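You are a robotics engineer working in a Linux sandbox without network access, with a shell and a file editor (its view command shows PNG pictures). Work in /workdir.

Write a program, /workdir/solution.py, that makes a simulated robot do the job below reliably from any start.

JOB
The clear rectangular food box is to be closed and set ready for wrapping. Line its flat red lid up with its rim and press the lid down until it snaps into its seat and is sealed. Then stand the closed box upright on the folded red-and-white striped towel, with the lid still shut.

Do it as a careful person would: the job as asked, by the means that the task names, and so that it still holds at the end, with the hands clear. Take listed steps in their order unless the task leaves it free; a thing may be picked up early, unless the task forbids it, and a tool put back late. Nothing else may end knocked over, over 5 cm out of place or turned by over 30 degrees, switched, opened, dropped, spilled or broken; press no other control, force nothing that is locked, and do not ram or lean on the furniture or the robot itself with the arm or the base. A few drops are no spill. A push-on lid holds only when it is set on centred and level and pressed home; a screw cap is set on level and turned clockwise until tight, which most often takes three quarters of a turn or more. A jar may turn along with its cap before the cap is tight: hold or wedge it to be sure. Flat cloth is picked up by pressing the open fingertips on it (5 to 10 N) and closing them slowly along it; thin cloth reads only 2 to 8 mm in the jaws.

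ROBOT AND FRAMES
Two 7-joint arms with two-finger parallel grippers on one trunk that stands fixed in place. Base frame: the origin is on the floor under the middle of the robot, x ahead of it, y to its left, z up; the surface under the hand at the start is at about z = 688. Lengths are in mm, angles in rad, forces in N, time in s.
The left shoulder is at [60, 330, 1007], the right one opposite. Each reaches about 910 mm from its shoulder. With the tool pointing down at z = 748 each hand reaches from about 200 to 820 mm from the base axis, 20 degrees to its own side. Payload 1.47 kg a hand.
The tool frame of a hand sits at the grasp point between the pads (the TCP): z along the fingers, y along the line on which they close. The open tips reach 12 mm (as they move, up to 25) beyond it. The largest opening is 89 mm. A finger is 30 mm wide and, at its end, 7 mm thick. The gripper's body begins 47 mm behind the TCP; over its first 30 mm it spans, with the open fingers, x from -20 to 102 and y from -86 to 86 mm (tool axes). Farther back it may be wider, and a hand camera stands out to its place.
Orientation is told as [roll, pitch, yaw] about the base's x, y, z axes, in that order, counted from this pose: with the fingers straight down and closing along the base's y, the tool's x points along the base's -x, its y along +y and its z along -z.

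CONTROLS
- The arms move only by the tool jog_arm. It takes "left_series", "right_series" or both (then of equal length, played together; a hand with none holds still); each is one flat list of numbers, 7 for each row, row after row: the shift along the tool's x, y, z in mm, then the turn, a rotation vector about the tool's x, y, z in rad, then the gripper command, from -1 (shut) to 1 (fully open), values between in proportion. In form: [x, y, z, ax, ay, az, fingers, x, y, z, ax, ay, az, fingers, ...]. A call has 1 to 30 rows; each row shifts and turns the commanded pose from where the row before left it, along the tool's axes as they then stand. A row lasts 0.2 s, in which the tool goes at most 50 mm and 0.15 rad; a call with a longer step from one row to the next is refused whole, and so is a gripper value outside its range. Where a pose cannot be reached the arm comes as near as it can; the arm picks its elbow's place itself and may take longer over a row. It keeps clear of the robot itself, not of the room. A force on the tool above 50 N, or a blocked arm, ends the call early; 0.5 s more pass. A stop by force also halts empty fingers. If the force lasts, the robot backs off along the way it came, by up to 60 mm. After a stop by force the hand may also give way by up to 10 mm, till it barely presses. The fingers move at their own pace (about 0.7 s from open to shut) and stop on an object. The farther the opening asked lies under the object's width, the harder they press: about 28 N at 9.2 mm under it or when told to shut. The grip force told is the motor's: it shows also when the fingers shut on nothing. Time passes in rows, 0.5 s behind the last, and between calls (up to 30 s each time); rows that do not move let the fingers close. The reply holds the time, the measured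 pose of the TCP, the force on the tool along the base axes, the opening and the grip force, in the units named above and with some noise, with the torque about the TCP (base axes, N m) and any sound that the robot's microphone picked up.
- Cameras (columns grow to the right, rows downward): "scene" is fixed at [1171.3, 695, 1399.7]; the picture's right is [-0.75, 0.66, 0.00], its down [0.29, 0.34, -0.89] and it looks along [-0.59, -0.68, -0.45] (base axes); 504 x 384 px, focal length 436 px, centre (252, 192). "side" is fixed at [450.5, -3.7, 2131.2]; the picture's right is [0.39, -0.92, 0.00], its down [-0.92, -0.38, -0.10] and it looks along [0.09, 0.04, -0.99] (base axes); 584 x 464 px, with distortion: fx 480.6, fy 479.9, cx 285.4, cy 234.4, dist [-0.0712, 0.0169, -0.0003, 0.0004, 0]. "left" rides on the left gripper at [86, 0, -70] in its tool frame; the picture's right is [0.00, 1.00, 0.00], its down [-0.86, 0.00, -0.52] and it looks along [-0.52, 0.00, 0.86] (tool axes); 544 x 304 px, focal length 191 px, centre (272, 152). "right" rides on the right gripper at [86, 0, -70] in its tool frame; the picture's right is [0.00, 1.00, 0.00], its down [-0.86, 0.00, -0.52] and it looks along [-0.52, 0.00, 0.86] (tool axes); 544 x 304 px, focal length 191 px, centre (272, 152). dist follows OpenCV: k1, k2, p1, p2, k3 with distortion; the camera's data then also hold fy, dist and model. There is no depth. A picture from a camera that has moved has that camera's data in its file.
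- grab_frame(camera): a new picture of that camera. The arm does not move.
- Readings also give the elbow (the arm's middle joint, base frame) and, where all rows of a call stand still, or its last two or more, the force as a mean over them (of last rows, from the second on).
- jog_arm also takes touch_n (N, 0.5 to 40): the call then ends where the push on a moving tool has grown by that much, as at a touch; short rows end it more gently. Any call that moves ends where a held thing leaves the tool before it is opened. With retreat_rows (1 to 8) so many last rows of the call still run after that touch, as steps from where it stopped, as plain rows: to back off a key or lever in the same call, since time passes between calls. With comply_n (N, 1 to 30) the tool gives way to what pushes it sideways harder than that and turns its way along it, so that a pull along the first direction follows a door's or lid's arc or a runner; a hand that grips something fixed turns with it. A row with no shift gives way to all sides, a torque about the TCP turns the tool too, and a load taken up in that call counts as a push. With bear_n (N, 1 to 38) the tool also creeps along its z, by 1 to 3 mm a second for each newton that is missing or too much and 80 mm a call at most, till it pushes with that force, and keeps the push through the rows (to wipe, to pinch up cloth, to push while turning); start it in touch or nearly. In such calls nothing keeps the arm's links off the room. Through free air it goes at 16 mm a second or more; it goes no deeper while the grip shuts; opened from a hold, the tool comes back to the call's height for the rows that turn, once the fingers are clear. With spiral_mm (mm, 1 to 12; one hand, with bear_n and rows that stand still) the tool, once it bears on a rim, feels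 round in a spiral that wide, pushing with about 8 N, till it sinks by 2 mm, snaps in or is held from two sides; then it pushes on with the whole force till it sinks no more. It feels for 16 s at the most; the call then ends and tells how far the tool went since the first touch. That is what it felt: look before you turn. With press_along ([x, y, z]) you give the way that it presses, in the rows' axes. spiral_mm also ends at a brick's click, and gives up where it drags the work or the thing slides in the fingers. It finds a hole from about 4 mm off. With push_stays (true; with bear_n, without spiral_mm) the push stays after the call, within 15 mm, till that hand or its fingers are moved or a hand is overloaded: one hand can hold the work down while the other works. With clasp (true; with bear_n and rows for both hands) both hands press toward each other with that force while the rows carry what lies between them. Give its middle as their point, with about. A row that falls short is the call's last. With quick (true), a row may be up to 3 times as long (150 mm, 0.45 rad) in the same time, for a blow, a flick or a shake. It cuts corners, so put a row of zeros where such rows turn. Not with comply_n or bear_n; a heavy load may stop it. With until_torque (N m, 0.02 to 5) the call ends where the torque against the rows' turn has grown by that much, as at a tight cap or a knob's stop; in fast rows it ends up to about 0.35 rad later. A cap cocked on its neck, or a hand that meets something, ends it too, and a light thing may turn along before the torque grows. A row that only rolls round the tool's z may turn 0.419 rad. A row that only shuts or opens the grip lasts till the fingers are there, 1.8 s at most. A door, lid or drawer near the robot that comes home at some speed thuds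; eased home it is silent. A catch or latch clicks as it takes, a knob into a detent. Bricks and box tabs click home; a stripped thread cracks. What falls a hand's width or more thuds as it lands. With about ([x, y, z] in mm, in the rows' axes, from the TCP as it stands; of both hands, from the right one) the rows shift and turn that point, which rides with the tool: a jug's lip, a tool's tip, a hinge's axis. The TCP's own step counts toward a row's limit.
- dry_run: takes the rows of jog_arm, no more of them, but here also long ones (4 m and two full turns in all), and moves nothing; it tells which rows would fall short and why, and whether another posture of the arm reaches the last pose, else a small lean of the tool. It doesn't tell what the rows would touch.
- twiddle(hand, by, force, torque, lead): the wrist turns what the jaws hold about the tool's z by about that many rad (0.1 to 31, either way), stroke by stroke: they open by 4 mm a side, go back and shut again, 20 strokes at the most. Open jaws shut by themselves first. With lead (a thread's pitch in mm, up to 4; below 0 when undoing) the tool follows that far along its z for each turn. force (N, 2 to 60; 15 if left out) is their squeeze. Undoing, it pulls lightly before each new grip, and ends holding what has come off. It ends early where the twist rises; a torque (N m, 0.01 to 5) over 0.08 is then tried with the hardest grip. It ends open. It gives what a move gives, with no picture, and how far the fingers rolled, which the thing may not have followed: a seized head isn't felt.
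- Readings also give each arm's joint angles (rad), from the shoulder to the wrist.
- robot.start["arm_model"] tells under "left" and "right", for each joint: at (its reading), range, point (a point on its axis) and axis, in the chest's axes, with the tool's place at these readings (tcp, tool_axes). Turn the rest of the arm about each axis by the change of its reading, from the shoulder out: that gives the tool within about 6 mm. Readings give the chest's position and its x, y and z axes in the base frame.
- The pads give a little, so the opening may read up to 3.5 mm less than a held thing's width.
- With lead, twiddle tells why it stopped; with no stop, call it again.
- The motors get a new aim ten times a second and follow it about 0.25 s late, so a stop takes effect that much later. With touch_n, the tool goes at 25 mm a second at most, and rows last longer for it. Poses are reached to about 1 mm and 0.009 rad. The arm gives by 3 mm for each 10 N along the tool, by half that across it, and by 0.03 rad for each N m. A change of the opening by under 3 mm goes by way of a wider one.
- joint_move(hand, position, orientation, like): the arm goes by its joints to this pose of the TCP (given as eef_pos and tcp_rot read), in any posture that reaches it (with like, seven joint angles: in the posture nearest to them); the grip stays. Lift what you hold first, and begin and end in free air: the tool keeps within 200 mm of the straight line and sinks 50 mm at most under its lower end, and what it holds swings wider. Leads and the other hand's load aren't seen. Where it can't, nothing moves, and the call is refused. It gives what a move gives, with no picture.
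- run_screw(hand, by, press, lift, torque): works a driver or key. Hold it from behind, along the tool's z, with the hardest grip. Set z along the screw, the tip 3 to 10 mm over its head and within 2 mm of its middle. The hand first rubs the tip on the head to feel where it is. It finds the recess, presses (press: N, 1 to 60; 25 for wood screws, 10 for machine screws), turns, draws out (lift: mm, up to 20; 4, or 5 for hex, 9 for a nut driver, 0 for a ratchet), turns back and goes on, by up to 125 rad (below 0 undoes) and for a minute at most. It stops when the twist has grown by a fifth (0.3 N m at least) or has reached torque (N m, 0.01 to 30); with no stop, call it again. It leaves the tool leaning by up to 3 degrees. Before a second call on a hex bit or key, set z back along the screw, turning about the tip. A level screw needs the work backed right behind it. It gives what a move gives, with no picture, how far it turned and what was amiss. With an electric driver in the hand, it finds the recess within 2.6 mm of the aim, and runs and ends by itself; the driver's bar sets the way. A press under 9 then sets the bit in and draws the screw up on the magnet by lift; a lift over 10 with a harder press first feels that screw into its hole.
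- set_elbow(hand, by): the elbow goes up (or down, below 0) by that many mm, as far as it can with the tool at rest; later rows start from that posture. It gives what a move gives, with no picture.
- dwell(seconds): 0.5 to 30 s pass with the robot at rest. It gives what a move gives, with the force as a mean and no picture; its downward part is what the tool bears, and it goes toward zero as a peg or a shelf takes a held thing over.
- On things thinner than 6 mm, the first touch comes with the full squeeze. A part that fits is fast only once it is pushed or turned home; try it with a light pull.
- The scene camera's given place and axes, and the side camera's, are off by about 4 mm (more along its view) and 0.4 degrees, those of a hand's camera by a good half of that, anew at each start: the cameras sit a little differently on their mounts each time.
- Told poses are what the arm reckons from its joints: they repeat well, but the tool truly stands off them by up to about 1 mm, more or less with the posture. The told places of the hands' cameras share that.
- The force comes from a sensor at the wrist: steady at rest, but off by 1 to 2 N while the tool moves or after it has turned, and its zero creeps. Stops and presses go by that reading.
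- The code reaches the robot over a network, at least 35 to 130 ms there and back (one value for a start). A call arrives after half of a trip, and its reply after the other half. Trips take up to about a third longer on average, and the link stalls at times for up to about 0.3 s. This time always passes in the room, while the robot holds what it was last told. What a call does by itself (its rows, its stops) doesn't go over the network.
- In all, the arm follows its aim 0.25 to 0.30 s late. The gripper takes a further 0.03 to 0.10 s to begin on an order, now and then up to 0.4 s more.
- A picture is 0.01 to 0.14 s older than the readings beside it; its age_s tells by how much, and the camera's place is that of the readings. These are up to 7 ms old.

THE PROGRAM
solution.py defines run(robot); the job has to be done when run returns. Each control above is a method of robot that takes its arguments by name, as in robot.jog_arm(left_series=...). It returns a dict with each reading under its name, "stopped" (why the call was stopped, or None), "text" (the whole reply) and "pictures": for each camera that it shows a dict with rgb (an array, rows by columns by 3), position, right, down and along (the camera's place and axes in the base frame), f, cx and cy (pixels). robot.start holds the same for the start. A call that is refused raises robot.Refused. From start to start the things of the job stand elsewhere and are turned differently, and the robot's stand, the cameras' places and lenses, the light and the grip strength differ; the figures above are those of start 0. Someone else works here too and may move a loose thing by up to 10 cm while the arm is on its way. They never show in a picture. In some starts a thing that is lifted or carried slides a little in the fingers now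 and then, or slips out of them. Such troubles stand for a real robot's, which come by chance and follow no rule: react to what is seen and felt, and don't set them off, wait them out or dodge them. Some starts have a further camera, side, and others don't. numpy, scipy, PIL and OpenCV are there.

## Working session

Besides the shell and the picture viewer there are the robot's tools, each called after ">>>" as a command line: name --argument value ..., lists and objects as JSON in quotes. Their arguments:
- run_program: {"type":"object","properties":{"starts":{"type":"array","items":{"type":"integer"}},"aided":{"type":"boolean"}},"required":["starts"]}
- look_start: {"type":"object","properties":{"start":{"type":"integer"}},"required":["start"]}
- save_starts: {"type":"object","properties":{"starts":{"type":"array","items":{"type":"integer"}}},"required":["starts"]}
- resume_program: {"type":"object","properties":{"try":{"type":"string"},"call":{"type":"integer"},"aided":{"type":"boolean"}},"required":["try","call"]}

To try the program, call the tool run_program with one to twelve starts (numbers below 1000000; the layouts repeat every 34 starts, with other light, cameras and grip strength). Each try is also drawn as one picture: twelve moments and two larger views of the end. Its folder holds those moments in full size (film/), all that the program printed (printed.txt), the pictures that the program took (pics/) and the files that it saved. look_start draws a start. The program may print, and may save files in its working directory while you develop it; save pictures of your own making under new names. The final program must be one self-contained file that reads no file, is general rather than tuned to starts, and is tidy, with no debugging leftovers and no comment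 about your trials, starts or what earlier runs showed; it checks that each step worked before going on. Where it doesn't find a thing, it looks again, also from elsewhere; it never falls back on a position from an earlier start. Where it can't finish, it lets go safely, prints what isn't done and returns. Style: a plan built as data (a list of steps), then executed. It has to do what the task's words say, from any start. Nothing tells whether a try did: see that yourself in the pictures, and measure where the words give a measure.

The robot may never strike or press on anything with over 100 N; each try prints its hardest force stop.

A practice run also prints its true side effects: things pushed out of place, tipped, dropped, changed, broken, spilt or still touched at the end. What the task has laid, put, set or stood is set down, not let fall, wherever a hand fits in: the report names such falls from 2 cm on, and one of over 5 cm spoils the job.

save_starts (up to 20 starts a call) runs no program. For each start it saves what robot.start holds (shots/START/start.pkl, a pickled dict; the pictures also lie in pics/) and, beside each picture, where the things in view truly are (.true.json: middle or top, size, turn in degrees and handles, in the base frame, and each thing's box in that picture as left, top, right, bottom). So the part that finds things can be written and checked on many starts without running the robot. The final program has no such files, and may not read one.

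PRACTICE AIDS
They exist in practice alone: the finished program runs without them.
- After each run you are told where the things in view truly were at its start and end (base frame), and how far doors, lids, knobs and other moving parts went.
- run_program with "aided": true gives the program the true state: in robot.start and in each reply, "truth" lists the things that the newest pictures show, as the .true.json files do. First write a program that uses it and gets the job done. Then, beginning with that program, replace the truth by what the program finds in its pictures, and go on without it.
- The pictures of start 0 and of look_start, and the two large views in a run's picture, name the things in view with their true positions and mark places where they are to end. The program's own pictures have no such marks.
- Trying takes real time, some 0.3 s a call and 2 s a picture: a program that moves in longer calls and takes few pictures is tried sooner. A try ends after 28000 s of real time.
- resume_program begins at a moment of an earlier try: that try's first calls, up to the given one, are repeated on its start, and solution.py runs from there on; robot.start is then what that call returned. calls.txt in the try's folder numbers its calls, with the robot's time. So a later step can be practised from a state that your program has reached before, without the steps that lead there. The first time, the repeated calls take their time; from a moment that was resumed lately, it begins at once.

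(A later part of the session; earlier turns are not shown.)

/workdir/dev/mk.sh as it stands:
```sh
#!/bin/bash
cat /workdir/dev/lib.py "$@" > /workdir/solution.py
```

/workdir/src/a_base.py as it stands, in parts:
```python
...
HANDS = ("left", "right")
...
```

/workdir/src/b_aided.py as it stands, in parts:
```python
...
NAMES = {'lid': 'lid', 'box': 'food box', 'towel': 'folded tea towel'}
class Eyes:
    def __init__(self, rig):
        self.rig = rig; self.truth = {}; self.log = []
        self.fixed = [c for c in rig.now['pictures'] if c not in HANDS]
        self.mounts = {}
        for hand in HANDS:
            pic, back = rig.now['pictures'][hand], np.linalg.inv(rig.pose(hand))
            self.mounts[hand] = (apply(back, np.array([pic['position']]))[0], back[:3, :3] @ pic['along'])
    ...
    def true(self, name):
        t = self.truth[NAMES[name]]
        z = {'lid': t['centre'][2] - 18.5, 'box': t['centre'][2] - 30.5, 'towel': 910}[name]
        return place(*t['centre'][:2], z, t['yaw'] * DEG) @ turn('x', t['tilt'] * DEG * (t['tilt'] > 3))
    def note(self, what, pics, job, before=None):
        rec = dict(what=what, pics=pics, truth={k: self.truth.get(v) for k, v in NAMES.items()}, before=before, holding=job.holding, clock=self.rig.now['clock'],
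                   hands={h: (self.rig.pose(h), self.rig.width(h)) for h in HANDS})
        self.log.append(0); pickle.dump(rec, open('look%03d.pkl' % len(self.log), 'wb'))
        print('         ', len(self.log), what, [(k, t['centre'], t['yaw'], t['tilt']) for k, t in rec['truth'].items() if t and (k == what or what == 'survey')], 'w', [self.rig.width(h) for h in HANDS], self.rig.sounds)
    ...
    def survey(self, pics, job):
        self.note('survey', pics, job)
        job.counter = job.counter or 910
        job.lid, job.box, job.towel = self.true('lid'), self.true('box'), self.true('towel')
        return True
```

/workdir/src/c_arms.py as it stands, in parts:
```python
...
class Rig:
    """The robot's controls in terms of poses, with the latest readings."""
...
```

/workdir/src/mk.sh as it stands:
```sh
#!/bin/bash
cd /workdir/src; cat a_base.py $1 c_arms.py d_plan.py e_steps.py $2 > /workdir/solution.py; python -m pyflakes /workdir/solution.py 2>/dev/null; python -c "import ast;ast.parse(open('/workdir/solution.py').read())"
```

```bash
cd /workdir && cat src/e_steps.py
```

```text
# ------------------------------------------------------------------------------------------- steps

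# The clasped lid's way onto the rim: x, y, its skirt's height over the rim, pitch and roll (degrees).
# The fit is too close to aim at. So a low tab, and then a low side of the skirt, is hooked outside
# the rim and pushes the light box into line while the lid comes level.
HOOK_TAB = [(-8, 0, 12, -5, 0), (6, 0, 12, -5, 0), (11, 0, 5, 0, 0)]
HOOK_SKIRT = [(11, -7, 5, 0, 0), (11, -7, 1, 0, 8), (12, 8, 1, 0, 8), (14, 13, -5.5, 0, 0)]


def over_rim(x, y, height, pitch, roll):
    return shift(x, y, BOX.height + height) @ turn("y", pitch * DEG) @ turn("x", roll * DEG) @ shift(z=-TAB_DROP)


class Job:
    """What is known about the things, and the steps of the plan."""

    def __init__(self, robot):
        self.rig = Rig(robot)
        self.chains = self.rig.chains
        self.eyes = Eyes(self.rig)
        self.counter = self.lid = self.box = self.towel = None
        self.lid_home = None        # where the lid was picked up from the counter
        self.sealed = False
        self.holding = None         # "rim", "lid" or "body"
        self.grips = {}             # the holding hands' poses in the held thing's frame

    # ---- what holds

    def lid_is_on(self):
        return self.lid[2, 3] > self.counter + SEAT / 2

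    def box_is_placed(self):
        if self.lid_is_on():
            return True
        ends = self.box @ turn("z", np.array([0, math.pi]))
        return (clearance(self.box, self.lid, self.towel) > 8
                and np.isfinite(workable(self.chains, ends, self.lid, self.towel)).any())

    def lid_is_seated(self):
        heights = (self.counter + SEAT, self.counter + SEAT + TOWEL.height)
        return tilt_of(self.lid) < 3.5 * DEG and min(abs(self.lid[2, 3] - z) for z in heights) < 5

    def box_is_on_towel(self):
        return apart(self.box, self.towel) < 25

    # ---- looking

    def see(self, name, hands, moved=math.inf):
        """Find a thing anew; it is a setback if it is gone or over `moved` from where it was."""
        before = getattr(self, name)
        pose = self.eyes.find(name, self.eyes.take(hands), before, self)
        if pose is None:
            raise Setback("the %s is not to be seen" % name)
        setattr(self, name, pose)
        if name == "lid" and self.lid_is_on():
            self.box = pose @ shift(z=-SEAT)
        if name != "towel" and drift(pose, before) > moved:
            raise Setback("the %s is %.0f mm from where it was" % (name, drift(pose, before)))
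        return pose

    def inspect(self, name):
        """Take a close look at a thing from above."""
        hand, view = plan_view(self.chains, self.eyes.mounts, levelled(getattr(self, name), self.counter))
        self.park(other(hand))
        self.rig.opening[hand] = OPEN
        self.rig.travel({hand: view})
        return self.see(name, [hand])

    def survey(self):
        for azimuth, lean in LOOKOUTS:
            self.rig.opening = dict.fromkeys(HANDS, OPEN)
            self.rig.travel({hand: self.lookout(hand, azimuth, lean) for hand in HANDS})
            if self.eyes.survey(self.eyes.take(HANDS), self):
                return
        raise Setback("the lid, the box and the towel are not all to be seen")

    # ---- getting out of the way

    def lookout(self, hand, azimuth=0, lean=45):
        return self.chains[hand].shoulder @ turn("z", azimuth * DEG) @ shift(330, 0, 230) @ AHEAD @ turn("y", lean * DEG)

    def rise(self, hand, height):
        """Go up until the TCP is that high over the counter, toward the shoulder if it is far out."""
        pose = self.rig.pose(hand)
        if self.counter is None or pose[2, 3] > self.counter + height - 5:
            return
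        inward = (at(self.chains[hand].shoulder) - at(pose))[:2] / apart(self.chains[hand].shoulder, pose)
        pulls = np.arange(0, 161, 40)
        goals = shift(*np.outer(inward, pulls), self.counter + height - pose[2, 3]) @ pose
        self.rig.move({hand: [goals[best(strain(self.chains[hand].room([goals])) + 0.2 * pulls)[0]]]})

    def park(self, hand):
        rest = self.lookout(hand)
        if self.rig.miss(hand, rest) > 10:
            self.rise(hand, 150)
            if abs(self.rig.now[hand + "_joint angles"][4]) > 0.9:
                self.rig.swing(hand, rest)
            else:
                self.rig.travel({hand: rest})

    def let_go(self):
        """Set down whatever is held and draw the hands away from the things."""
        if self.holding == "lid":
            self.put_lid_back()
        elif self.holding == "body":
            self.lower_box()
        elif self.holding == "rim":
            self.release_rim()
        for hand in HANDS:
            pose = self.rig.pose(hand)
            if self.counter is not None and pose[2, 3] < self.counter + 110 and hand in self.grips:
                self.rig.move({hand: [backed(pose, 60)]}, 15)
        self.grips = {}
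        for hand in HANDS:
            self.rise(hand, 150)
        for hand in HANDS:
            self.park(hand)

    # ---- the open box

    def slide_box(self):
        self.inspect("box")
        for _ in range(4):
            if self.box_is_placed():
                return
            goal = work_place(self.chains, self.box, self.lid, self.towel)
            hand, taken, carried, path = plan_slide(self.chains, self.box, goal, self.lid)
            self.pinch_rim(hand, taken)
            lifted = [pose @ shift(z=3) for pose in path]
            self.rig.move({hand: [pose @ taken for pose in lifted[:2]] + [pose @ carried for pose in lifted[2:]]}, 20)
            self.rig.move({hand: [path[-1] @ carried]}, 2)
            self.release_rim()
            self.box = path[-1]
            self.inspect("box")
        raise Setback("the box does not come to stand where both arms reach it")

    def pinch_rim(self, hand, grip):
        self.park(other(hand))
        self.rig.opening[hand] = 40
        self.rig.travel({hand: backed(self.box @ grip, 60)})
        box = self.see("box", [hand], 20)
        self.grips = {hand: grip}
        self.rig.move({hand: [backed(box @ grip, 36)]}, 15)
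        if self.rig.feel({hand: [box @ grip]}):
            raise Setback("a finger met something on its way to the box's wall")
        self.see("box", [hand], 12)
        self.holding = "rim"
        self.rig.fingers(hand, 0)
        if not 2 < self.rig.width(hand) < 14:
            raise Setback("the box's wall is not between the fingers")

    def release_rim(self):
        hand, = self.grips
        self.rig.fingers(hand, 30)
        self.holding, self.grips = None, {}
        self.rig.move({hand: [backed(self.rig.pose(hand), 60)]}, 15)

    # ---- the lid

    def clasp_lid(self, leans):
        def hands(gap, z):
            return {hand: [leftward(self.lid) @ clasp_grip(hand, leans[hand], gap, z)] for hand in HANDS}

        self.rig.opening = dict.fromkeys(HANDS, 0)
        for hand in HANDS:
            self.rig.travel({hand: hands(20, 75)[hand][0]})
        self.see("lid", HANDS, 25)
        self.rig.move(hands(12, 26), 20)
        self.see("lid", HANDS, 8)
        self.grips = dict.fromkeys(HANDS)
        if self.rig.feel(hands(10, 0)):
            raise Setback("a finger met something beside the lid")
        self.see("lid", HANDS, 6)
        self.rig.move(hands(0, 0), 2)
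        self.holding = "lid"
        self.span = apart(*map(self.rig.pose, HANDS))
        self.clasp({hand: [self.rig.pose(hand)] for hand in HANDS}, 10)
        seen = self.see("lid", HANDS, 10)
        ends = [self.rig.pose(hand) @ np.linalg.inv(clasp_grip(hand, leans[hand])) for hand in HANDS]
        middle = between(*ends, 0.5)
        self.lid = middle @ shift(y=(np.linalg.inv(middle) @ seen)[1, 3])
        self.grips = {hand: np.linalg.inv(self.lid) @ self.rig.pose(hand) for hand in HANDS}

    def clasp(self, paths, step):
        middle = sum(at(self.rig.pose(hand)) for hand in HANDS) / 2
        done = self.rig.clasp(paths, middle, step)
        if abs(apart(*map(self.rig.pose, HANDS)) - self.span) > 7:
            self.spread_hands()
            raise Setback("the lid is not between the hands")
        if not done or max(self.rig.miss(hand, paths[hand][-1]) for hand in HANDS) > 12:
            raise Setback("the hands could not carry the lid on")

    def carry_lid(self, poses, step=15):
        self.clasp({hand: [pose @ self.grips[hand] for pose in poses] for hand in HANDS}, step)
        self.lid = poses[-1]

    def spread_hands(self):
        poses = {hand: self.rig.pose(hand) for hand in HANDS}
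        self.holding, self.grips = None, {}
        middle = sum(map(at, poses.values())) / 2
        out = {hand: (at(pose) - middle) * [1, 1, 0] / np.linalg.norm(at(pose) - middle) for hand, pose in poses.items()}
        self.rig.move({hand: [shift(*14 * out[hand]) @ poses[hand]] for hand in HANDS}, 4)
        self.rig.move({hand: [shift(*22 * out[hand] + [0, 0, 45]) @ poses[hand]] for hand in HANDS}, 20)

    def put_lid_back(self):
        if all(grip is not None for grip in self.grips.values()):
            height = self.counter + LID_LIFT
            self.lid = self.rig.pose("left") @ np.linalg.inv(self.grips["left"])
            if apart(self.lid, self.lid_home) > 10:
                here, home = levelled(self.lid, height), levelled(self.lid_home, height)
                self.carry_lid([here])
                for share in (0.5, 1):
                    self.carry_lid([between(here, home, share)])
            self.carry_lid([self.lid_home @ shift(z=2)], 8)
        self.spread_hands()

    def lift_lid(self):
        self.clasp_lid({hand: lean[0] for hand, lean in plan_clasp(self.chains, self.lid, self.box[None])[0].items()})
        self.lid_home = self.lid
        self.carry_lid([self.lid @ shift(z=LID_LIFT)])

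    def seat_lid(self):
        lifted, peep = self.lid, levelled(leftward(self.box), self.lid_home[2, 3]) @ PEEP
        for share in (0.5, 1):
            self.carry_lid([between(lifted, peep, share)])
        box = levelled(leftward(self.see("box", HANDS, 25)), self.lid_home[2, 3])
        self.carry_lid([box @ over_rim(-8, 0, 24, -5, 0)])
        self.carry_lid([box @ over_rim(-8, 0, 22, -5, 0)])
        free = {hand: self.rig.force(hand)[2] for hand in HANDS}
        for way in (HOOK_TAB, HOOK_SKIRT):
            self.carry_lid([box @ over_rim(*point) for point in way], 2)
            if max(self.rig.force(hand)[2] - free[hand] for hand in HANDS) > 2.5:
                raise Setback("the lid caught on the rim")
        self.carry_lid([box @ NUDGE @ shift(z=1)], 1)
        self.spread_hands()
        self.see("lid", HANDS)
        if not self.lid_is_seated():
            raise Setback("the lid does not lie level on the rim")

    def press_lid(self):
        index, poses, cost = plan_press(self.chains, self.lid[None])
        if not np.isfinite(cost[0]):
            raise Setback("no hand reaches the lid's middle")
        hand, touch = HANDS[index[0]], poses[0]
        self.park(other(hand))
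        self.rig.opening[hand] = 0
        self.rig.travel({hand: backed(touch, 50)})
        touch[:2, 3] = at(self.see("lid", [hand], 20))[:2]
        self.grips = {hand: None}
        self.rig.move({hand: [backed(touch, 12)]}, 20)
        if not self.rig.feel({hand: [backed(touch, -8)]}, 1.5, 2):
            raise Setback("the fingers did not meet the lid")
        level = self.rig.pose(hand)[2, 3] - TIP - PANEL - SEAT
        self.rig.sounds.clear()
        for force in (20, 32):
            self.rig.play({hand: self.rig.still(hand, 8)}, bear_n=force)
            if any("snap" in sound for sound in self.rig.sounds):
                self.sealed = True
                break
        self.rig.move({hand: [backed(touch, 50)]}, 20)
        self.grips = {}
        if not self.sealed:
            raise Setback("the lid did not snap shut")
        if abs(level - self.counter) < 8:
            self.counter = level
        self.see("lid", [hand])

    # ---- the closed box

    def take_box(self):
        hand = nearest_hand(self.chains, self.towel)
        for each in HANDS:
            self.park(each)
        self.see("towel", HANDS)
        ends = self.standing_box() @ turn("z", np.array([0, math.pi]))
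        swivels, costs = plan_carry(self.chains, ends, self.towel, self.lid_home)
        if not np.isfinite(costs.min()):
            raise Setback("the closed box is out of reach")
        self.swivel, planned = swivels[costs.argmin()], ends[costs.argmin()]

        def grip():
            return facing(self.standing_box(), planned) @ BODY_GRIP

        self.rig.swing(hand, shift(z=110) @ backed(grip(), REACH_IN))
        self.rig.opening[hand] = OPEN
        self.see("lid", [hand], 25)
        self.rig.move({hand: [backed(grip(), REACH_IN)]}, 25)
        self.see("lid", [hand], 10)
        self.grips = {hand: BODY_GRIP}
        self.rig.move({hand: [backed(grip(), REACH_IN - 12)]}, 10)
        if self.rig.feel({hand: [grip()]}):
            raise Setback("a finger met something on its way round the box")
        self.see("lid", [hand], 8)
        self.holding = "body"
        self.rig.fingers(hand, 0)
        self.box = facing(self.standing_box(), planned)
        self.grips = {hand: np.linalg.inv(self.box) @ self.rig.pose(hand)}
        self.check_hold()

    def standing_box(self):
        on_towel = outside(at(self.box), self.towel, TOWEL) < 0
        return levelled(self.box, self.counter + TOWEL.height * on_towel)

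    def check_hold(self):
        """Make sure that the closed box is in the jaws, and see how it sits in them."""
        (hand, grip), = self.grips.items()
        if not 62 < self.rig.width(hand) < 86:
            raise Setback("the box is not in the jaws")
        expected = self.rig.pose(hand) @ np.linalg.inv(grip)
        self.lid = expected @ shift(z=SEAT)
        self.box = facing(self.see("lid", [hand]) @ shift(z=-SEAT), expected)
        grip = np.linalg.inv(self.box) @ self.rig.pose(hand)
        slip = grip @ np.linalg.inv(BODY_GRIP)
        print('      slip', at(slip), tilt_of(slip) / DEG, self.rig.width(hand))

    def stand_box(self):
        hand, = self.grips
        start = self.standing_box()
        for leg in range(4):
            pose = carry_path(start, self.towel, self.lid_home, self.swivel)[leg]
            self.rig.move({hand: [pose @ self.grips[hand]]}, 20)
            self.check_hold()
            self.see("towel", HANDS)
        self.lower_box()
        self.see("lid", [hand])

    def lower_box(self):
        hand, = self.grips
        pose = self.rig.pose(hand)
        self.rig.feel({hand: [shift(z=self.counter + 20 - pose[2, 3]) @ pose]}, 1.5, 2)
        self.rig.fingers(hand, OPEN)
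        self.holding, self.grips = None, {}
        self.rig.move({hand: [backed(self.rig.pose(hand), REACH_IN)]}, 12)

    def finish(self):
        self.let_go()
        self.see("lid", HANDS)
        self.see("towel", HANDS)
        if not (self.box_is_on_towel() and self.lid_is_seated()):
            raise Setback("the box does not stand upright in the middle of the towel")


def other(hand):
    return HANDS[1 - HANDS.index(hand)]


def facing(pose, like):
    """The same place of a symmetric thing, turned end for end if that is nearer to `like`."""
    return pose @ turn("z", math.pi * (pose[:3, 0] @ like[:3, 0] < 0))


LOOKOUTS = [(0, 45), (0, 15), (-35, 45), (35, 45), (0, 65)]

Step = namedtuple("Step", "task action needed")

PLAN = [
    Step("find the lid, the box and the towel", Job.survey, lambda job: True),
    Step("slide the box to where both arms reach", Job.slide_box, lambda job: not job.lid_is_on()),
    Step("pick up the lid", Job.lift_lid, lambda job: not job.lid_is_on()),
    Step("line the lid up with the rim", Job.seat_lid, lambda job: job.holding == "lid"),
    Step("press the lid home", Job.press_lid, lambda job: not job.sealed),
    Step("pick up the closed box", Job.take_box, lambda job: not job.box_is_on_towel()),
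    Step("stand the box on the towel", Job.stand_box, lambda job: job.holding == "body"),
    Step("clear the hands and check the result", Job.finish, lambda job: True),
]
ROUNDS = 10


def run(robot):
    job = Job(robot)
    for _ in range(ROUNDS):
        try:
            for index, step in enumerate(PLAN):
                if step.needed(job):
                    print("%6.1f s  %s" % (job.rig.now["clock"], step.task))
                    step.action(job)
            print("Done: the closed box stands on the towel.")
            return
        except (Setback, robot.Refused) as trouble:
            print("          setback: %s" % trouble)
            job.let_go()
    print("Not done: " + "; ".join(step.task for step in PLAN[index:]))
```

```bash
cd /workdir && ls runs/021_start3 runs/021_start0 && cat runs/021_start3/printed.txt && cat runs/021_start3/calls.txt | cut -c1-200 | head -120
```

```text
runs/021_start0:
calls.txt
film
film.png
look001.pkl
pics
printed.txt
solution.py

runs/021_start3:
calls.txt
film
film.png
look001.pkl
look002.pkl
look003.pkl
look004.pkl
look005.pkl
look006.pkl
look007.pkl
look008.pkl
look009.pkl
look010.pkl
look011.pkl
look012.pkl
look013.pkl
look014.pkl
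look015.pkl
look016.pkl
look017.pkl
look018.pkl
look019.pkl
look020.pkl
look021.pkl
pics
printed.txt
solution.py
   0.0 s  find the lid, the box and the towel
          1 survey [('lid', [330.0, 350.0, 928.0], -90.0, 0), ('box', [610.0, 409.0, 940.0], 49.0, 0), ('towel', [384.0, 552.0, 918.0], 67.0, 0)] w [88.8, 88.8] []
   5.5 s  slide the box to where both arms reach
          2 box [('box', [610.0, 409.0, 940.0], 49.0, 0)] w [88.8, 88.8] []
          3 box [('box', [533.0, 358.0, 940.0], 49.0, 0)] w [40.4, 88.8] []
          setback: the box is 92 mm from where it was
  21.5 s  find the lid, the box and the towel
          4 survey [('lid', [330.0, 350.0, 928.0], -90.0, 0), ('box', [533.0, 358.0, 940.0], 49.0, 0), ('towel', [384.0, 552.0, 918.0], 67.0, 0)] w [88.8, 88.8] []
  23.3 s  slide the box to where both arms reach
          5 box [('box', [533.0, 358.0, 940.0], 49.0, 0)] w [88.8, 88.8] []
          6 box [('box', [533.0, 358.0, 940.0], 49.0, 0)] w [40.0, 88.8] []
          7 box [('box', [533.0, 358.0, 940.0], 49.0, 0)] w [40.0, 88.8] []
          8 box [('box', [445.0, 328.0, 940.0], 90.0, 0)] w [30.0, 88.8] []
  55.0 s  pick up the lid
          9 lid [('lid', [330.0, 350.0, 928.0], -90.0, 0)] w [0.0, 0.0] []
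          10 lid [('lid', [330.0, 350.0, 928.0], -90.0, 0)] w [0.0, 0.0] []
          11 lid [('lid', [330.0, 350.0, 928.0], -90.0, 0)] w [0.0, 0.0] []
          12 lid [('lid', [331.0, 349.0, 929.0], -90.0, 0)] w [0.0, 0.0] []
  70.9 s  line the lid up with the rim
          13 box [('box', [445.0, 328.0, 940.0], 90.0, 0)] w [0.0, 0.0] []
          setback: the lid caught on the rim
 111.8 s  find the lid, the box and the towel
          14 survey [('lid', [330.0, 349.0, 928.0], -91.0, 0), ('box', [431.0, 342.0, 940.0], 90.0, 0), ('towel', [384.0, 552.0, 918.0], 67.0, 0)] w [88.8, 88.8] []
 113.7 s  slide the box to where both arms reach
          setback: the right hand did not get to its place
 126.5 s  find the lid, the box and the towel
          15 survey [('lid', [330.0, 349.0, 928.0], -91.0, 0), ('box', [431.0, 342.0, 940.0], 90.0, 0), ('towel', [384.0, 552.0, 918.0], 67.0, 0)] w [88.8, 88.8] []
 129.1 s  slide the box to where both arms reach
          setback: the right hand did not get to its place
 139.0 s  find the lid, the box and the towel
          16 survey [('lid', [330.0, 349.0, 928.0], -91.0, 0), ('box', [431.0, 342.0, 940.0], 90.0, 0), ('towel', [384.0, 552.0, 918.0], 67.0, 0)] w [88.8, 88.8] []
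 140.8 s  slide the box to where both arms reach
          setback: the right hand did not get to its place
 151.1 s  find the lid, the box and the towel
          17 survey [('lid', [330.0, 349.0, 928.0], -91.0, 0), ('box', [431.0, 342.0, 940.0], 90.0, 0), ('towel', [384.0, 552.0, 918.0], 67.0, 0)] w [88.8, 88.8] []
 152.9 s  slide the box to where both arms reach
          setback: the right hand did not get to its place
 162.9 s  find the lid, the box and the towel
          18 survey [('lid', [330.0, 349.0, 928.0], -91.0, 0), ('box', [431.0, 342.0, 940.0], 90.0, 0), ('towel', [384.0, 552.0, 918.0], 67.0, 0)] w [88.8, 88.8] []
 164.7 s  slide the box to where both arms reach
          setback: the right hand did not get to its place
 174.4 s  find the lid, the box and the towel
          19 survey [('lid', [330.0, 349.0, 928.0], -91.0, 0), ('box', [431.0, 342.0, 940.0], 90.0, 0), ('towel', [384.0, 552.0, 918.0], 67.0, 0)] w [88.8, 88.8] []
 176.2 s  slide the box to where both arms reach
          setback: the right hand did not get to its place
 186.0 s  find the lid, the box and the towel
          20 survey [('lid', [330.0, 349.0, 928.0], -91.0, 0), ('box', [431.0, 342.0, 940.0], 90.0, 0), ('towel', [384.0, 552.0, 918.0], 67.0, 0)] w [88.8, 88.8] []
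 187.8 s  slide the box to where both arms reach
          setback: the right hand did not get to its place
 197.6 s  find the lid, the box and the towel
          21 survey [('lid', [330.0, 349.0, 928.0], -91.0, 0), ('box', [431.0, 342.0, 940.0], 90.0, 0), ('towel', [384.0, 552.0, 918.0], 67.0, 0)] w [88.8, 88.8] []
 199.4 s  slide the box to where both arms reach
          setback: the right hand did not get to its place
Not done: slide the box to where both arms reach; pick up the lid; line the lid up with the rim; press the lid home; pick up the closed box; stand the box on the towel; clear the hands and check the result
1 5.5 s jog_arm
2 5.6 s grab_frame
3 5.7 s grab_frame
4 5.8 s grab_frame
5 5.9 s grab_frame
6 7.8 s jog_arm
7 7.9 s grab_frame
8 8.0 s grab_frame
9 8.0 s grab_frame
10 14.7 s jog_arm
11 14.8 s grab_frame
12 14.9 s grab_frame
13 15.0 s grab_frame
14 15.8 s jog_arm
15 20.7 s jog_arm
16 21.5 s jog_arm
17 23.3 s jog_arm
18 23.4 s grab_frame
19 23.5 s grab_frame
20 23.6 s grab_frame
21 23.6 s grab_frame
22 25.6 s jog_arm
23 25.7 s grab_frame
24 25.8 s grab_frame
25 26.0 s grab_frame
26 32.8 s jog_arm
27 32.9 s grab_frame
28 33.0 s grab_frame
29 33.0 s grab_frame
30 34.1 s jog_arm
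31 36.3 s jog_arm
32 36.4 s grab_frame
33 36.5 s grab_frame
34 36.6 s grab_frame
35 38.0 s jog_arm
36 40.8 s jog_arm
37 41.8 s jog_arm
38 43.0 s jog_arm
39 44.6 s jog_arm
40 45.5 s jog_arm
41 49.7 s jog_arm
42 54.2 s jog_arm
43 55.0 s jog_arm
44 55.1 s grab_frame
45 55.1 s grab_frame
46 55.2 s grab_frame
47 58.3 s jog_arm
48 61.4 s jog_arm
49 61.4 s grab_frame
50 61.5 s grab_frame
51 61.7 s grab_frame
52 61.8 s grab_frame
53 63.0 s jog_arm
54 63.1 s grab_frame
55 63.2 s grab_frame
56 63.2 s grab_frame
57 63.3 s grab_frame
58 65.2 s jog_arm
59 65.2 s grab_frame
60 65.3 s grab_frame
61 65.4 s grab_frame
62 65.5 s grab_frame
63 67.4 s jog_arm
64 68.6 s jog_arm
65 68.6 s grab_frame
66 68.7 s grab_frame
67 68.8 s grab_frame
68 68.9 s grab_frame
69 70.9 s jog_arm
70 72.3 s jog_arm
71 73.8 s jog_arm
72 73.8 s grab_frame
73 73.9 s grab_frame
74 74.0 s grab_frame
75 74.1 s grab_frame
76 76.3 s jog_arm
77 77.5 s jog_arm
78 82.3 s jog_arm
79 89.0 s jog_arm
80 90.0 s jog_arm
81 91.4 s jog_arm
82 93.2 s jog_arm
83 95.0 s jog_arm
84 97.8 s jog_arm
85 99.2 s jog_arm
86 100.2 s jog_arm
87 101.5 s jog_arm
88 102.5 s jog_arm
89 103.7 s jog_arm
90 106.7 s jog_arm
91 111.0 s jog_arm
92 111.8 s jog_arm
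93 113.7 s jog_arm
94 113.8 s grab_frame
95 113.8 s grab_frame
96 114.0 s grab_frame
97 114.0 s grab_frame
98 119.1 s jog_arm
99 120.7 s jog_arm
100 125.7 s jog_arm
101 126.5 s jog_arm
102 129.1 s jog_arm
103 129.2 s grab_frame
104 129.3 s grab_frame
105 129.3 s grab_frame
106 129.4 s grab_frame
107 133.8 s jog_arm
108 134.7 s jog_arm
109 139.0 s jog_arm
110 140.8 s jog_arm
111 141.2 s grab_frame
112 141.2 s grab_frame
113 141.3 s grab_frame
114 141.4 s grab_frame
115 145.8 s jog_arm
116 146.6 s jog_arm
117 151.1 s jog_arm
118 152.9 s jog_arm
119 153.0 s grab_frame
120 153.1 s grab_frame
```

```bash
cd /workdir/src && cat > z_debug.py <<'EOF'


_call = Rig.call
def _logged(self, control, **a):
    import traceback
    self.count = getattr(self, 'count', 0) + 1
    where = [f.name for f in traceback.extract_stack()[:-1] if f.name not in ('call', 'play', '<module>', 'run')][-4:]
    try:
        reply = _call(self, control, **a)
    except Exception as e:
        open('log.txt', 'a').write('%d %s REFUSED %s %s\n' % (self.count, control, where, e)); raise
    with open('log.txt', 'a') as f:
        if control == 'grab_frame':
            f.write('%d grab %s\n' % (self.count, a['camera']))
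        else:
            opts = {k: (len(v) // 7 if k.endswith('series') else v) for k, v in a.items() if k not in ('about', 'like', 'position', 'orientation')}
            f.write('%d t=%.1f %s %s %s\n' % (self.count, reply['clock'], control, '>'.join(where), opts))
            for h in HANDS:
                if h + '_series' in a or a.get('hand') == h:
                    f.write('      %-5s p %s r %s F %s T %s w %.1f g %.0f q %s\n' % (h, np.round(reply[h + '_eef_pos'], 1).tolist(), np.round(np.degrees(reply[h + '_tcp_rot']), 1).tolist(), reply[h + '_wrist_force'], reply[h + '_torque'], reply[h + '_width'], reply[h + '_gripper_force'], np.round(reply[h + '_joint angles'], 2).tolist()))
            for line in reply['text'].splitlines():
                if not line.startswith(('left_', 'right_', 'clock', 'chest')): f.write('      | %s\n' % line[:300])
    return reply
Rig.call = _logged
EOF
python - <<'EOF'
import re
s=open('b_aided.py').read()
s=s.replace("self.rig = rig; self.truth = {}; self.log = []","self.rig = rig; self.truth = {t['name']: t for t in rig.now['truth']}; self.log = []")
s=s.replace("        self.note('survey', pics, job)\n","        self.note('survey', pics, job)\n        if any(v not in self.truth for v in NAMES.values()): return False\n")
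open('b_aided.py','w').write(s)
s=open('e_steps.py').read()
open('e_steps.py','w').write(s)
EOF
./mk.sh b_aided.py z_debug.py; python - <<'EOF'
import pickle
for i in (0,3):
    s=pickle.load(open('/workdir/shots/%d/start.pkl'%i,'rb')); print(s.keys())
import json
print(open('/workdir/shots/0/pics/000_scene.true.json').read()[:1500])
EOF
ls /workdir/shots/0/pics
```

```text
dict_keys(['stopped', 'text', 'clock', 'left_eef_pos', 'left_tcp_rot', 'left_wrist_force', 'left_torque', 'left_width', 'left_gripper_force', 'left_joint angles', 'left_elbow', 'right_eef_pos', 'right_tcp_rot', 'right_wrist_force', 'right_torque', 'right_width', 'right_gripper_force', 'right_joint angles', 'right_elbow', 'chest position', 'chest axes', 'pictures', 'arm_model'])
dict_keys(['stopped', 'text', 'clock', 'left_eef_pos', 'left_tcp_rot', 'left_wrist_force', 'left_torque', 'left_width', 'left_gripper_force', 'left_joint angles', 'left_elbow', 'right_eef_pos', 'right_tcp_rot', 'right_wrist_force', 'right_torque', 'right_width', 'right_gripper_force', 'right_joint angles', 'right_elbow', 'chest position', 'chest axes', 'pictures', 'arm_model'])
{"time_s": 0.0, "things": [{"name": "food box", "centre": [733.0, -213.0, 940.0], "size": [162.0, 90.0, 61.0], "yaw": 54.0, "tilt": 0, "foot_top_z": [910.0, 971.0], "box": [119, 159, 163, 207]}, {"name": "folded tea towel", "centre": [832.0, 224.0, 918.0], "size": [158.0, 164.0, 17.0], "yaw": -174.0, "tilt": 0, "foot_top_z": [909.0, 927.0], "box": [154, 259, 286, 351]}, {"name": "spray head", "centre": [264.0, -825.0, 1159.0], "handles": [[264.0, -825.0, 1132.0]], "moves": "slides", "axis": [0.0, 0.0, -1.0], "now": -0.0, "shut_open": [0.0, 70.0], "box": [164, 33, 175, 59]}, {"name": "tap spout", "centre": [357.0, -920.0, 1256.0], "handles": [[264.0, -825.0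, 1228.0]], "moves": "turns", "axis": [0.0, 0.0, 1.0], "pivot": [415.0, -979.0, 1050.0], "now": -0.0, "shut_open": [0.0, 75.0], "box": [107, 0, 170, 75]}, {"name": "lid", "centre": [516.0, -21.0, 928.0], "size": [170.0, 98.0, 17.0], "yaw": -135.0, "tilt": 0, "foot_top_z": [920.0, 937.0], "box": [240, 171, 282, 212]}, {"name": "soap pump", "centre": [693.0, -762.0, 1092.0], "handles": [[696.0, -762.0, 1100.0]], "moves": "slides", "axis": [0.0, 0.0, -1.0], "now": -0.0, "shut_open": [0.0, 13.0], "box": [59, 78, 74, 88]}, {"name": "steel pot", "centre": [278.0, -659.0, 764.0], "size": [181.0, 177.0, 94.0], "yaw": -135.0, "tilt": 180, "foot_top_z": [717.0, 811.0], "box": [181, 137, 215, 143]}, {"name": "mug", "centre": [410.0, -645.0, 772.0], "size": [119.0, 80.0, 110.0], "yaw": -94.0, "tilt": 180, "foot_top_z": [717.0, 827.0], "
000_left.json
000_left.png
000_left.true.json
000_right.json
000_right.png
000_right.true.json
000_scene.json
000_scene.png
000_scene.true.json
000_side.json
000_side.png
000_side.true.json
```

```bash
cd /workdir/src && python - <<'EOF'
s=open('z_debug.py').read()
s=s.replace("            for line in reply['text']","            f.write('      truth %s\\n' % [(t['name'][:6], t['centre'], t['yaw'], t['tilt']) for t in reply.get('truth', []) if t['name'] in ('lid', 'food box')])\n            for line in reply['text']")
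open('z_debug.py','w').write(s)
s=open('e_steps.py').read()
s=s.replace("ROUNDS = 10","ROUNDS = 4")
open('e_steps.py','w').write(s)
EOF
./mk.sh b_aided.py z_debug.py
```

```text
(no output)
```

>>> run_program --starts '[3,0]' --aided true

```text
start 3: the program ran to its end; ended at 163 s after 169 calls; force stops 0; side effects: none; picture: runs/022_start3/film.png
truly, at the start (base frame, mm): food box middle [610.0, 409.0, 940.0], turned 49.0 degrees; folded tea towel middle [384.0, 552.0, 918.0], turned 67.0 degrees; lid middle [330.0, 350.0, 928.0], turned -90.0 degrees; spray boost button middle [702.0, -396.0, 1164.0], slid to -0.0 (shut 0.0, open 2.0); spray head middle [720.0, -397.0, 1159.0], slid to -0.0 (shut 0.0, open 70.0)
truly, at the end (base frame, mm): food box middle [434.0, 363.0, 940.0], turned 90.0 degrees; folded tea towel middle [386.0, 539.0, 918.0], turned 65.0 degrees; lid middle [434.0, 363.0, 969.0], turned -90.0 degrees; spray boost button middle [702.0, -396.0, 1164.0], slid to -0.0 (shut 0.0, open 2.0); spray head middle [720.0, -397.0, 1159.0], slid to -0.0 (shut 0.0, open 70.0); tumbler middle [585.0, 565.0, 956.0], turned -90.0 degrees
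truly, parts that move: spray boost button slides from 0 (shut) to 2 (open) mm: -0 at the start, -0 to -0 on the way, -0 at the end; spray head slides from 0 (shut) to 70 (open) mm: -0 at the start, -0 to -0 on the way, -0 at the end; wide unit top drawer slides from 0 (shut) to 420 (open) mm: 0 at the start, 0 to 0 on the way, 0 at the end
 971.0], -90.0, 0)] w [0.0, 0.0] []
  71.0 s  press the lid home
          12 lid [('lid', [433.0, 362.0, 971.0], -90.0, 0)] w [0.0, 0.0] []
          13 lid [('lid', [434.0, 363.0, 969.0], -90.0, 0)] w [0.0, 0.0] ['heard: snap']
  86.6 s  pick up the closed box
          14 towel [('towel', [384.0, 552.0, 918.0], 67.0, 0)] w [0.0, 0.0] ['heard: snap']
          15 lid [('lid', [434.0, 363.0, 969.0], -90.0, 0)] w [0.0, 0.0] ['heard: snap']
          16 lid [('lid', [434.0, 363.0, 969.0], -90.0, 0)] w [88.8, 0.0] ['heard: snap']
          setback: a finger met something on its way round the box
 106.3 s  find the lid, the box and the towel
          17 survey [('lid', [434.0, 363.0, 969.0], -90.0, 0), ('box', [434.0, 363.0, 940.0], 90.0, 0), ('towel', [385.0, 548.0, 918.0], 66.0, 0)] w [88.8, 88.8] ['heard: snap']
 108.1 s  pick up the closed box
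          18 towel [('towel', [385.0, 548.0, 918.0], 66.0, 0)] w [88.8, 88.8] ['heard: snap']
          19 lid [('lid', [434.0, 363.0, 969.0], -90.0, 0)] w [88.8, 88.8] ['heard: snap']
          20 lid [('lid', [434.0, 363.0, 969.0], -90.0, 0)] w [88.8, 88.8] ['heard: snap']
          setback: a finger met something on its way round the box
 125.7 s  find the lid, the box and the towel
          21 survey [('lid', [434.0, 363.0, 969.0], -90.0, 0), ('box', [434.0, 363.0, 940.0], 90.0, 0), ('towel', [385.0, 544.0, 918.0], 65.0, 0)] w [88.8, 88.8] ['heard: snap']
 127.5 s  pick up the closed box
          22 towel [('towel', [385.0, 544.0, 918.0], 65.0, 0)] w [88.8, 88.8] ['heard: snap']
          23 lid [('lid', [434.0, 363.0, 969.0], -90.0, 0)] w [88.8, 88.8] ['heard: snap']
          24 lid [('lid', [434.0, 363.0, 969.0], -90.0, 0)] w [88.8, 88.8] ['heard: snap']
          setback: a finger met something on its way round the box
 144.4 s  find the lid, the box and the towel
          25 survey [('lid', [434.0, 363.0, 969.0], -90.0, 0), ('box', [434.0, 363.0, 940.0], 90.0, 0), ('towel', [385.0, 542.0, 918.0], 65.0, 0)] w [88.8, 88.8] ['heard: snap']
 146.2 s  pick up the closed box
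          26 towel [('towel', [385.0, 542.0, 918.0], 65.0, 0)] w [88.8, 88.8] ['heard: snap']
          27 lid [('lid', [434.0, 363.0, 969.0], -90.0, 0)] w [88.8, 88.8] ['heard: snap']
          28 lid [('lid', [434.0, 363.0, 969.0], -90.0, 0)] w [88.8, 88.8] ['heard: snap']
          setback: a finger met something on its way round the box
Not done: pick up the closed box; stand the box on the towel; clear the hands and check the result

start 0: the program ran to its end; ended at 137 s after 183 calls; force stops 0; side effects: none; picture: runs/022_start0/film.png
truly, at the start (base frame, mm): food box middle [733.0, -213.0, 940.0], turned 54.0 degrees; folded tea towel middle [832.0, 224.0, 918.0], turned -174.0 degrees; spray head middle [264.0, -825.0, 1159.0], slid to -0.0 (shut 0.0, open 70.0); tap spout middle [357.0, -920.0, 1256.0], turned to -0.0 degrees (shut 0.0, open 75.0); lid middle [516.0, -21.0, 928.0], turned -135.0 degrees; soap pump middle [693.0, -762.0, 1092.0], slid to -0.0 (shut 0.0, open 13.0); steel pot middle [278.0, -659.0, 764.0], turned -135.0 degrees; mug middle [410.0, -645.0, 772.0], turned -94.0 degrees; tap lever middle [361.0, -1034.0, 1049.0], turned to 0.0 degrees (shut 0.0, open 32.0); hand soap bottle middle [696.0, -762.0, 992.0], turned -123.0 degrees; tall cut glass middle [531.0, -616.0, 785.0], turned -123.0 degrees
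truly, at the end (base frame, mm): folded tea towel middle [832.0, 224.0, 918.0], turned -175.0 degrees
truly, parts that move: spray head slides from 0 (shut) to 70 (open) mm: -0 at the start, -0 to -0 on the way, -0 at the end; tap spout turns from 0 (shut) to 75 (open) degrees: -0 at the start, -0 to -0 on the way, -0 at the end; soap pump slides from 0 (shut) to 13 (open) mm: -0 at the start, -0 to -0 on the way, -0 at the end; tap lever turns from 0 (shut) to 32 (open) degrees: 0 at the start, 0 to 0 on the way, 0 at the end; wide unit top drawer slides from 0 (shut) to 420 (open) mm: 0 at the start, 0 to 0 on the way, 0 at the end; dial turns from 0 (shut) to 355 (open) degrees: 0 at the start, 0 to 0 on the way, 0 at the end
, -79.0, 1)] w [78.4, 0.0] ['heard: snap']
      slip [ 1.3 -0.2  2.3] 0.38242559954623473 78.4
          22 towel [('towel', [832.0, 224.0, 918.0], -174.0, 0)] w [78.4, 0.0] ['heard: snap']
          23 lid [('lid', [696.0, 83.0, 1001.0], -72.0, 0)] w [78.4, 0.0] ['heard: snap']
      slip [0.8 0.1 1.8] 0.31099384697060445 78.4
          24 towel [('towel', [832.0, 224.0, 918.0], -174.0, 0)] w [78.4, 0.0] ['heard: snap']
          25 lid [('lid', [833.0, 220.0, 999.0], -64.0, 7)] w [78.0, 0.0] ['heard: snap']
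      slip [-2.5 -3.6  4.7] 6.798386445601824 78.0
          26 towel [('towel', [832.0, 224.0, 918.0], -174.0, 0)] w [78.0, 0.0] ['heard: snap']
          27 lid [('lid', [810.0, 271.0, 999.0], -62.0, 11)] w [88.8, 0.0] ['heard: snap']
 124.7 s  clear the hands and check the result
          28 lid [('lid', [810.0, 271.0, 999.0], -62.0, 11)] w [88.8, 0.0] ['heard: snap', 'heard: thud']
          29 towel [('towel', [832.0, 224.0, 918.0], -175.0, 0)] w [88.8, 0.0] ['heard: snap', 'heard: thud']
          setback: the box does not stand upright in the middle of the towel
 128.7 s  find the lid, the box and the towel
          30 survey [('lid', [810.0, 271.0, 999.0], -62.0, 11), ('box', [812.0, 649.0, 30.0], -76.0, 0), ('towel', [832.0, 224.0, 918.0], -175.0, 0)] w [88.8, 88.8] ['heard: snap', 'heard: thud']
 131.8 s  pick up the closed box
          31 towel [('towel', [832.0, 224.0, 918.0], -175.0, 0)] w [88.8, 88.8] ['heard: snap', 'heard: thud']
          setback: the closed box is out of reach
 131.8 s  find the lid, the box and the towel
          32 survey [('lid', [810.0, 271.0, 999.0], -62.0, 11), ('box', [812.0, 649.0, 30.0], -76.0, 0), ('towel', [832.0, 224.0, 918.0], -175.0, 0)] w [88.8, 88.8] ['heard: snap', 'heard: thud']
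 134.2 s  pick up the closed box
          33 towel [('towel', [832.0, 224.0, 918.0], -175.0, 0)] w [88.8, 88.8] ['heard: snap', 'heard: thud']
          setback: the closed box is out of reach
 134.2 s  find the lid, the box and the towel
          34 survey [('lid', [810.0, 271.0, 999.0], -62.0, 11), ('box', [812.0, 649.0, 30.0], -76.0, 0), ('towel', [832.0, 224.0, 918.0], -175.0, 0)] w [88.8, 88.8] ['heard: snap', 'heard: thud']
 136.6 s  pick up the closed box
          35 towel [('towel', [832.0, 224.0, 918.0], -175.0, 0)] w [88.8, 88.8] ['heard: snap', 'heard: thud']
          setback: the closed box is out of reach
Not done: pick up the closed box; stand the box on the towel; clear the hands and check the result
```

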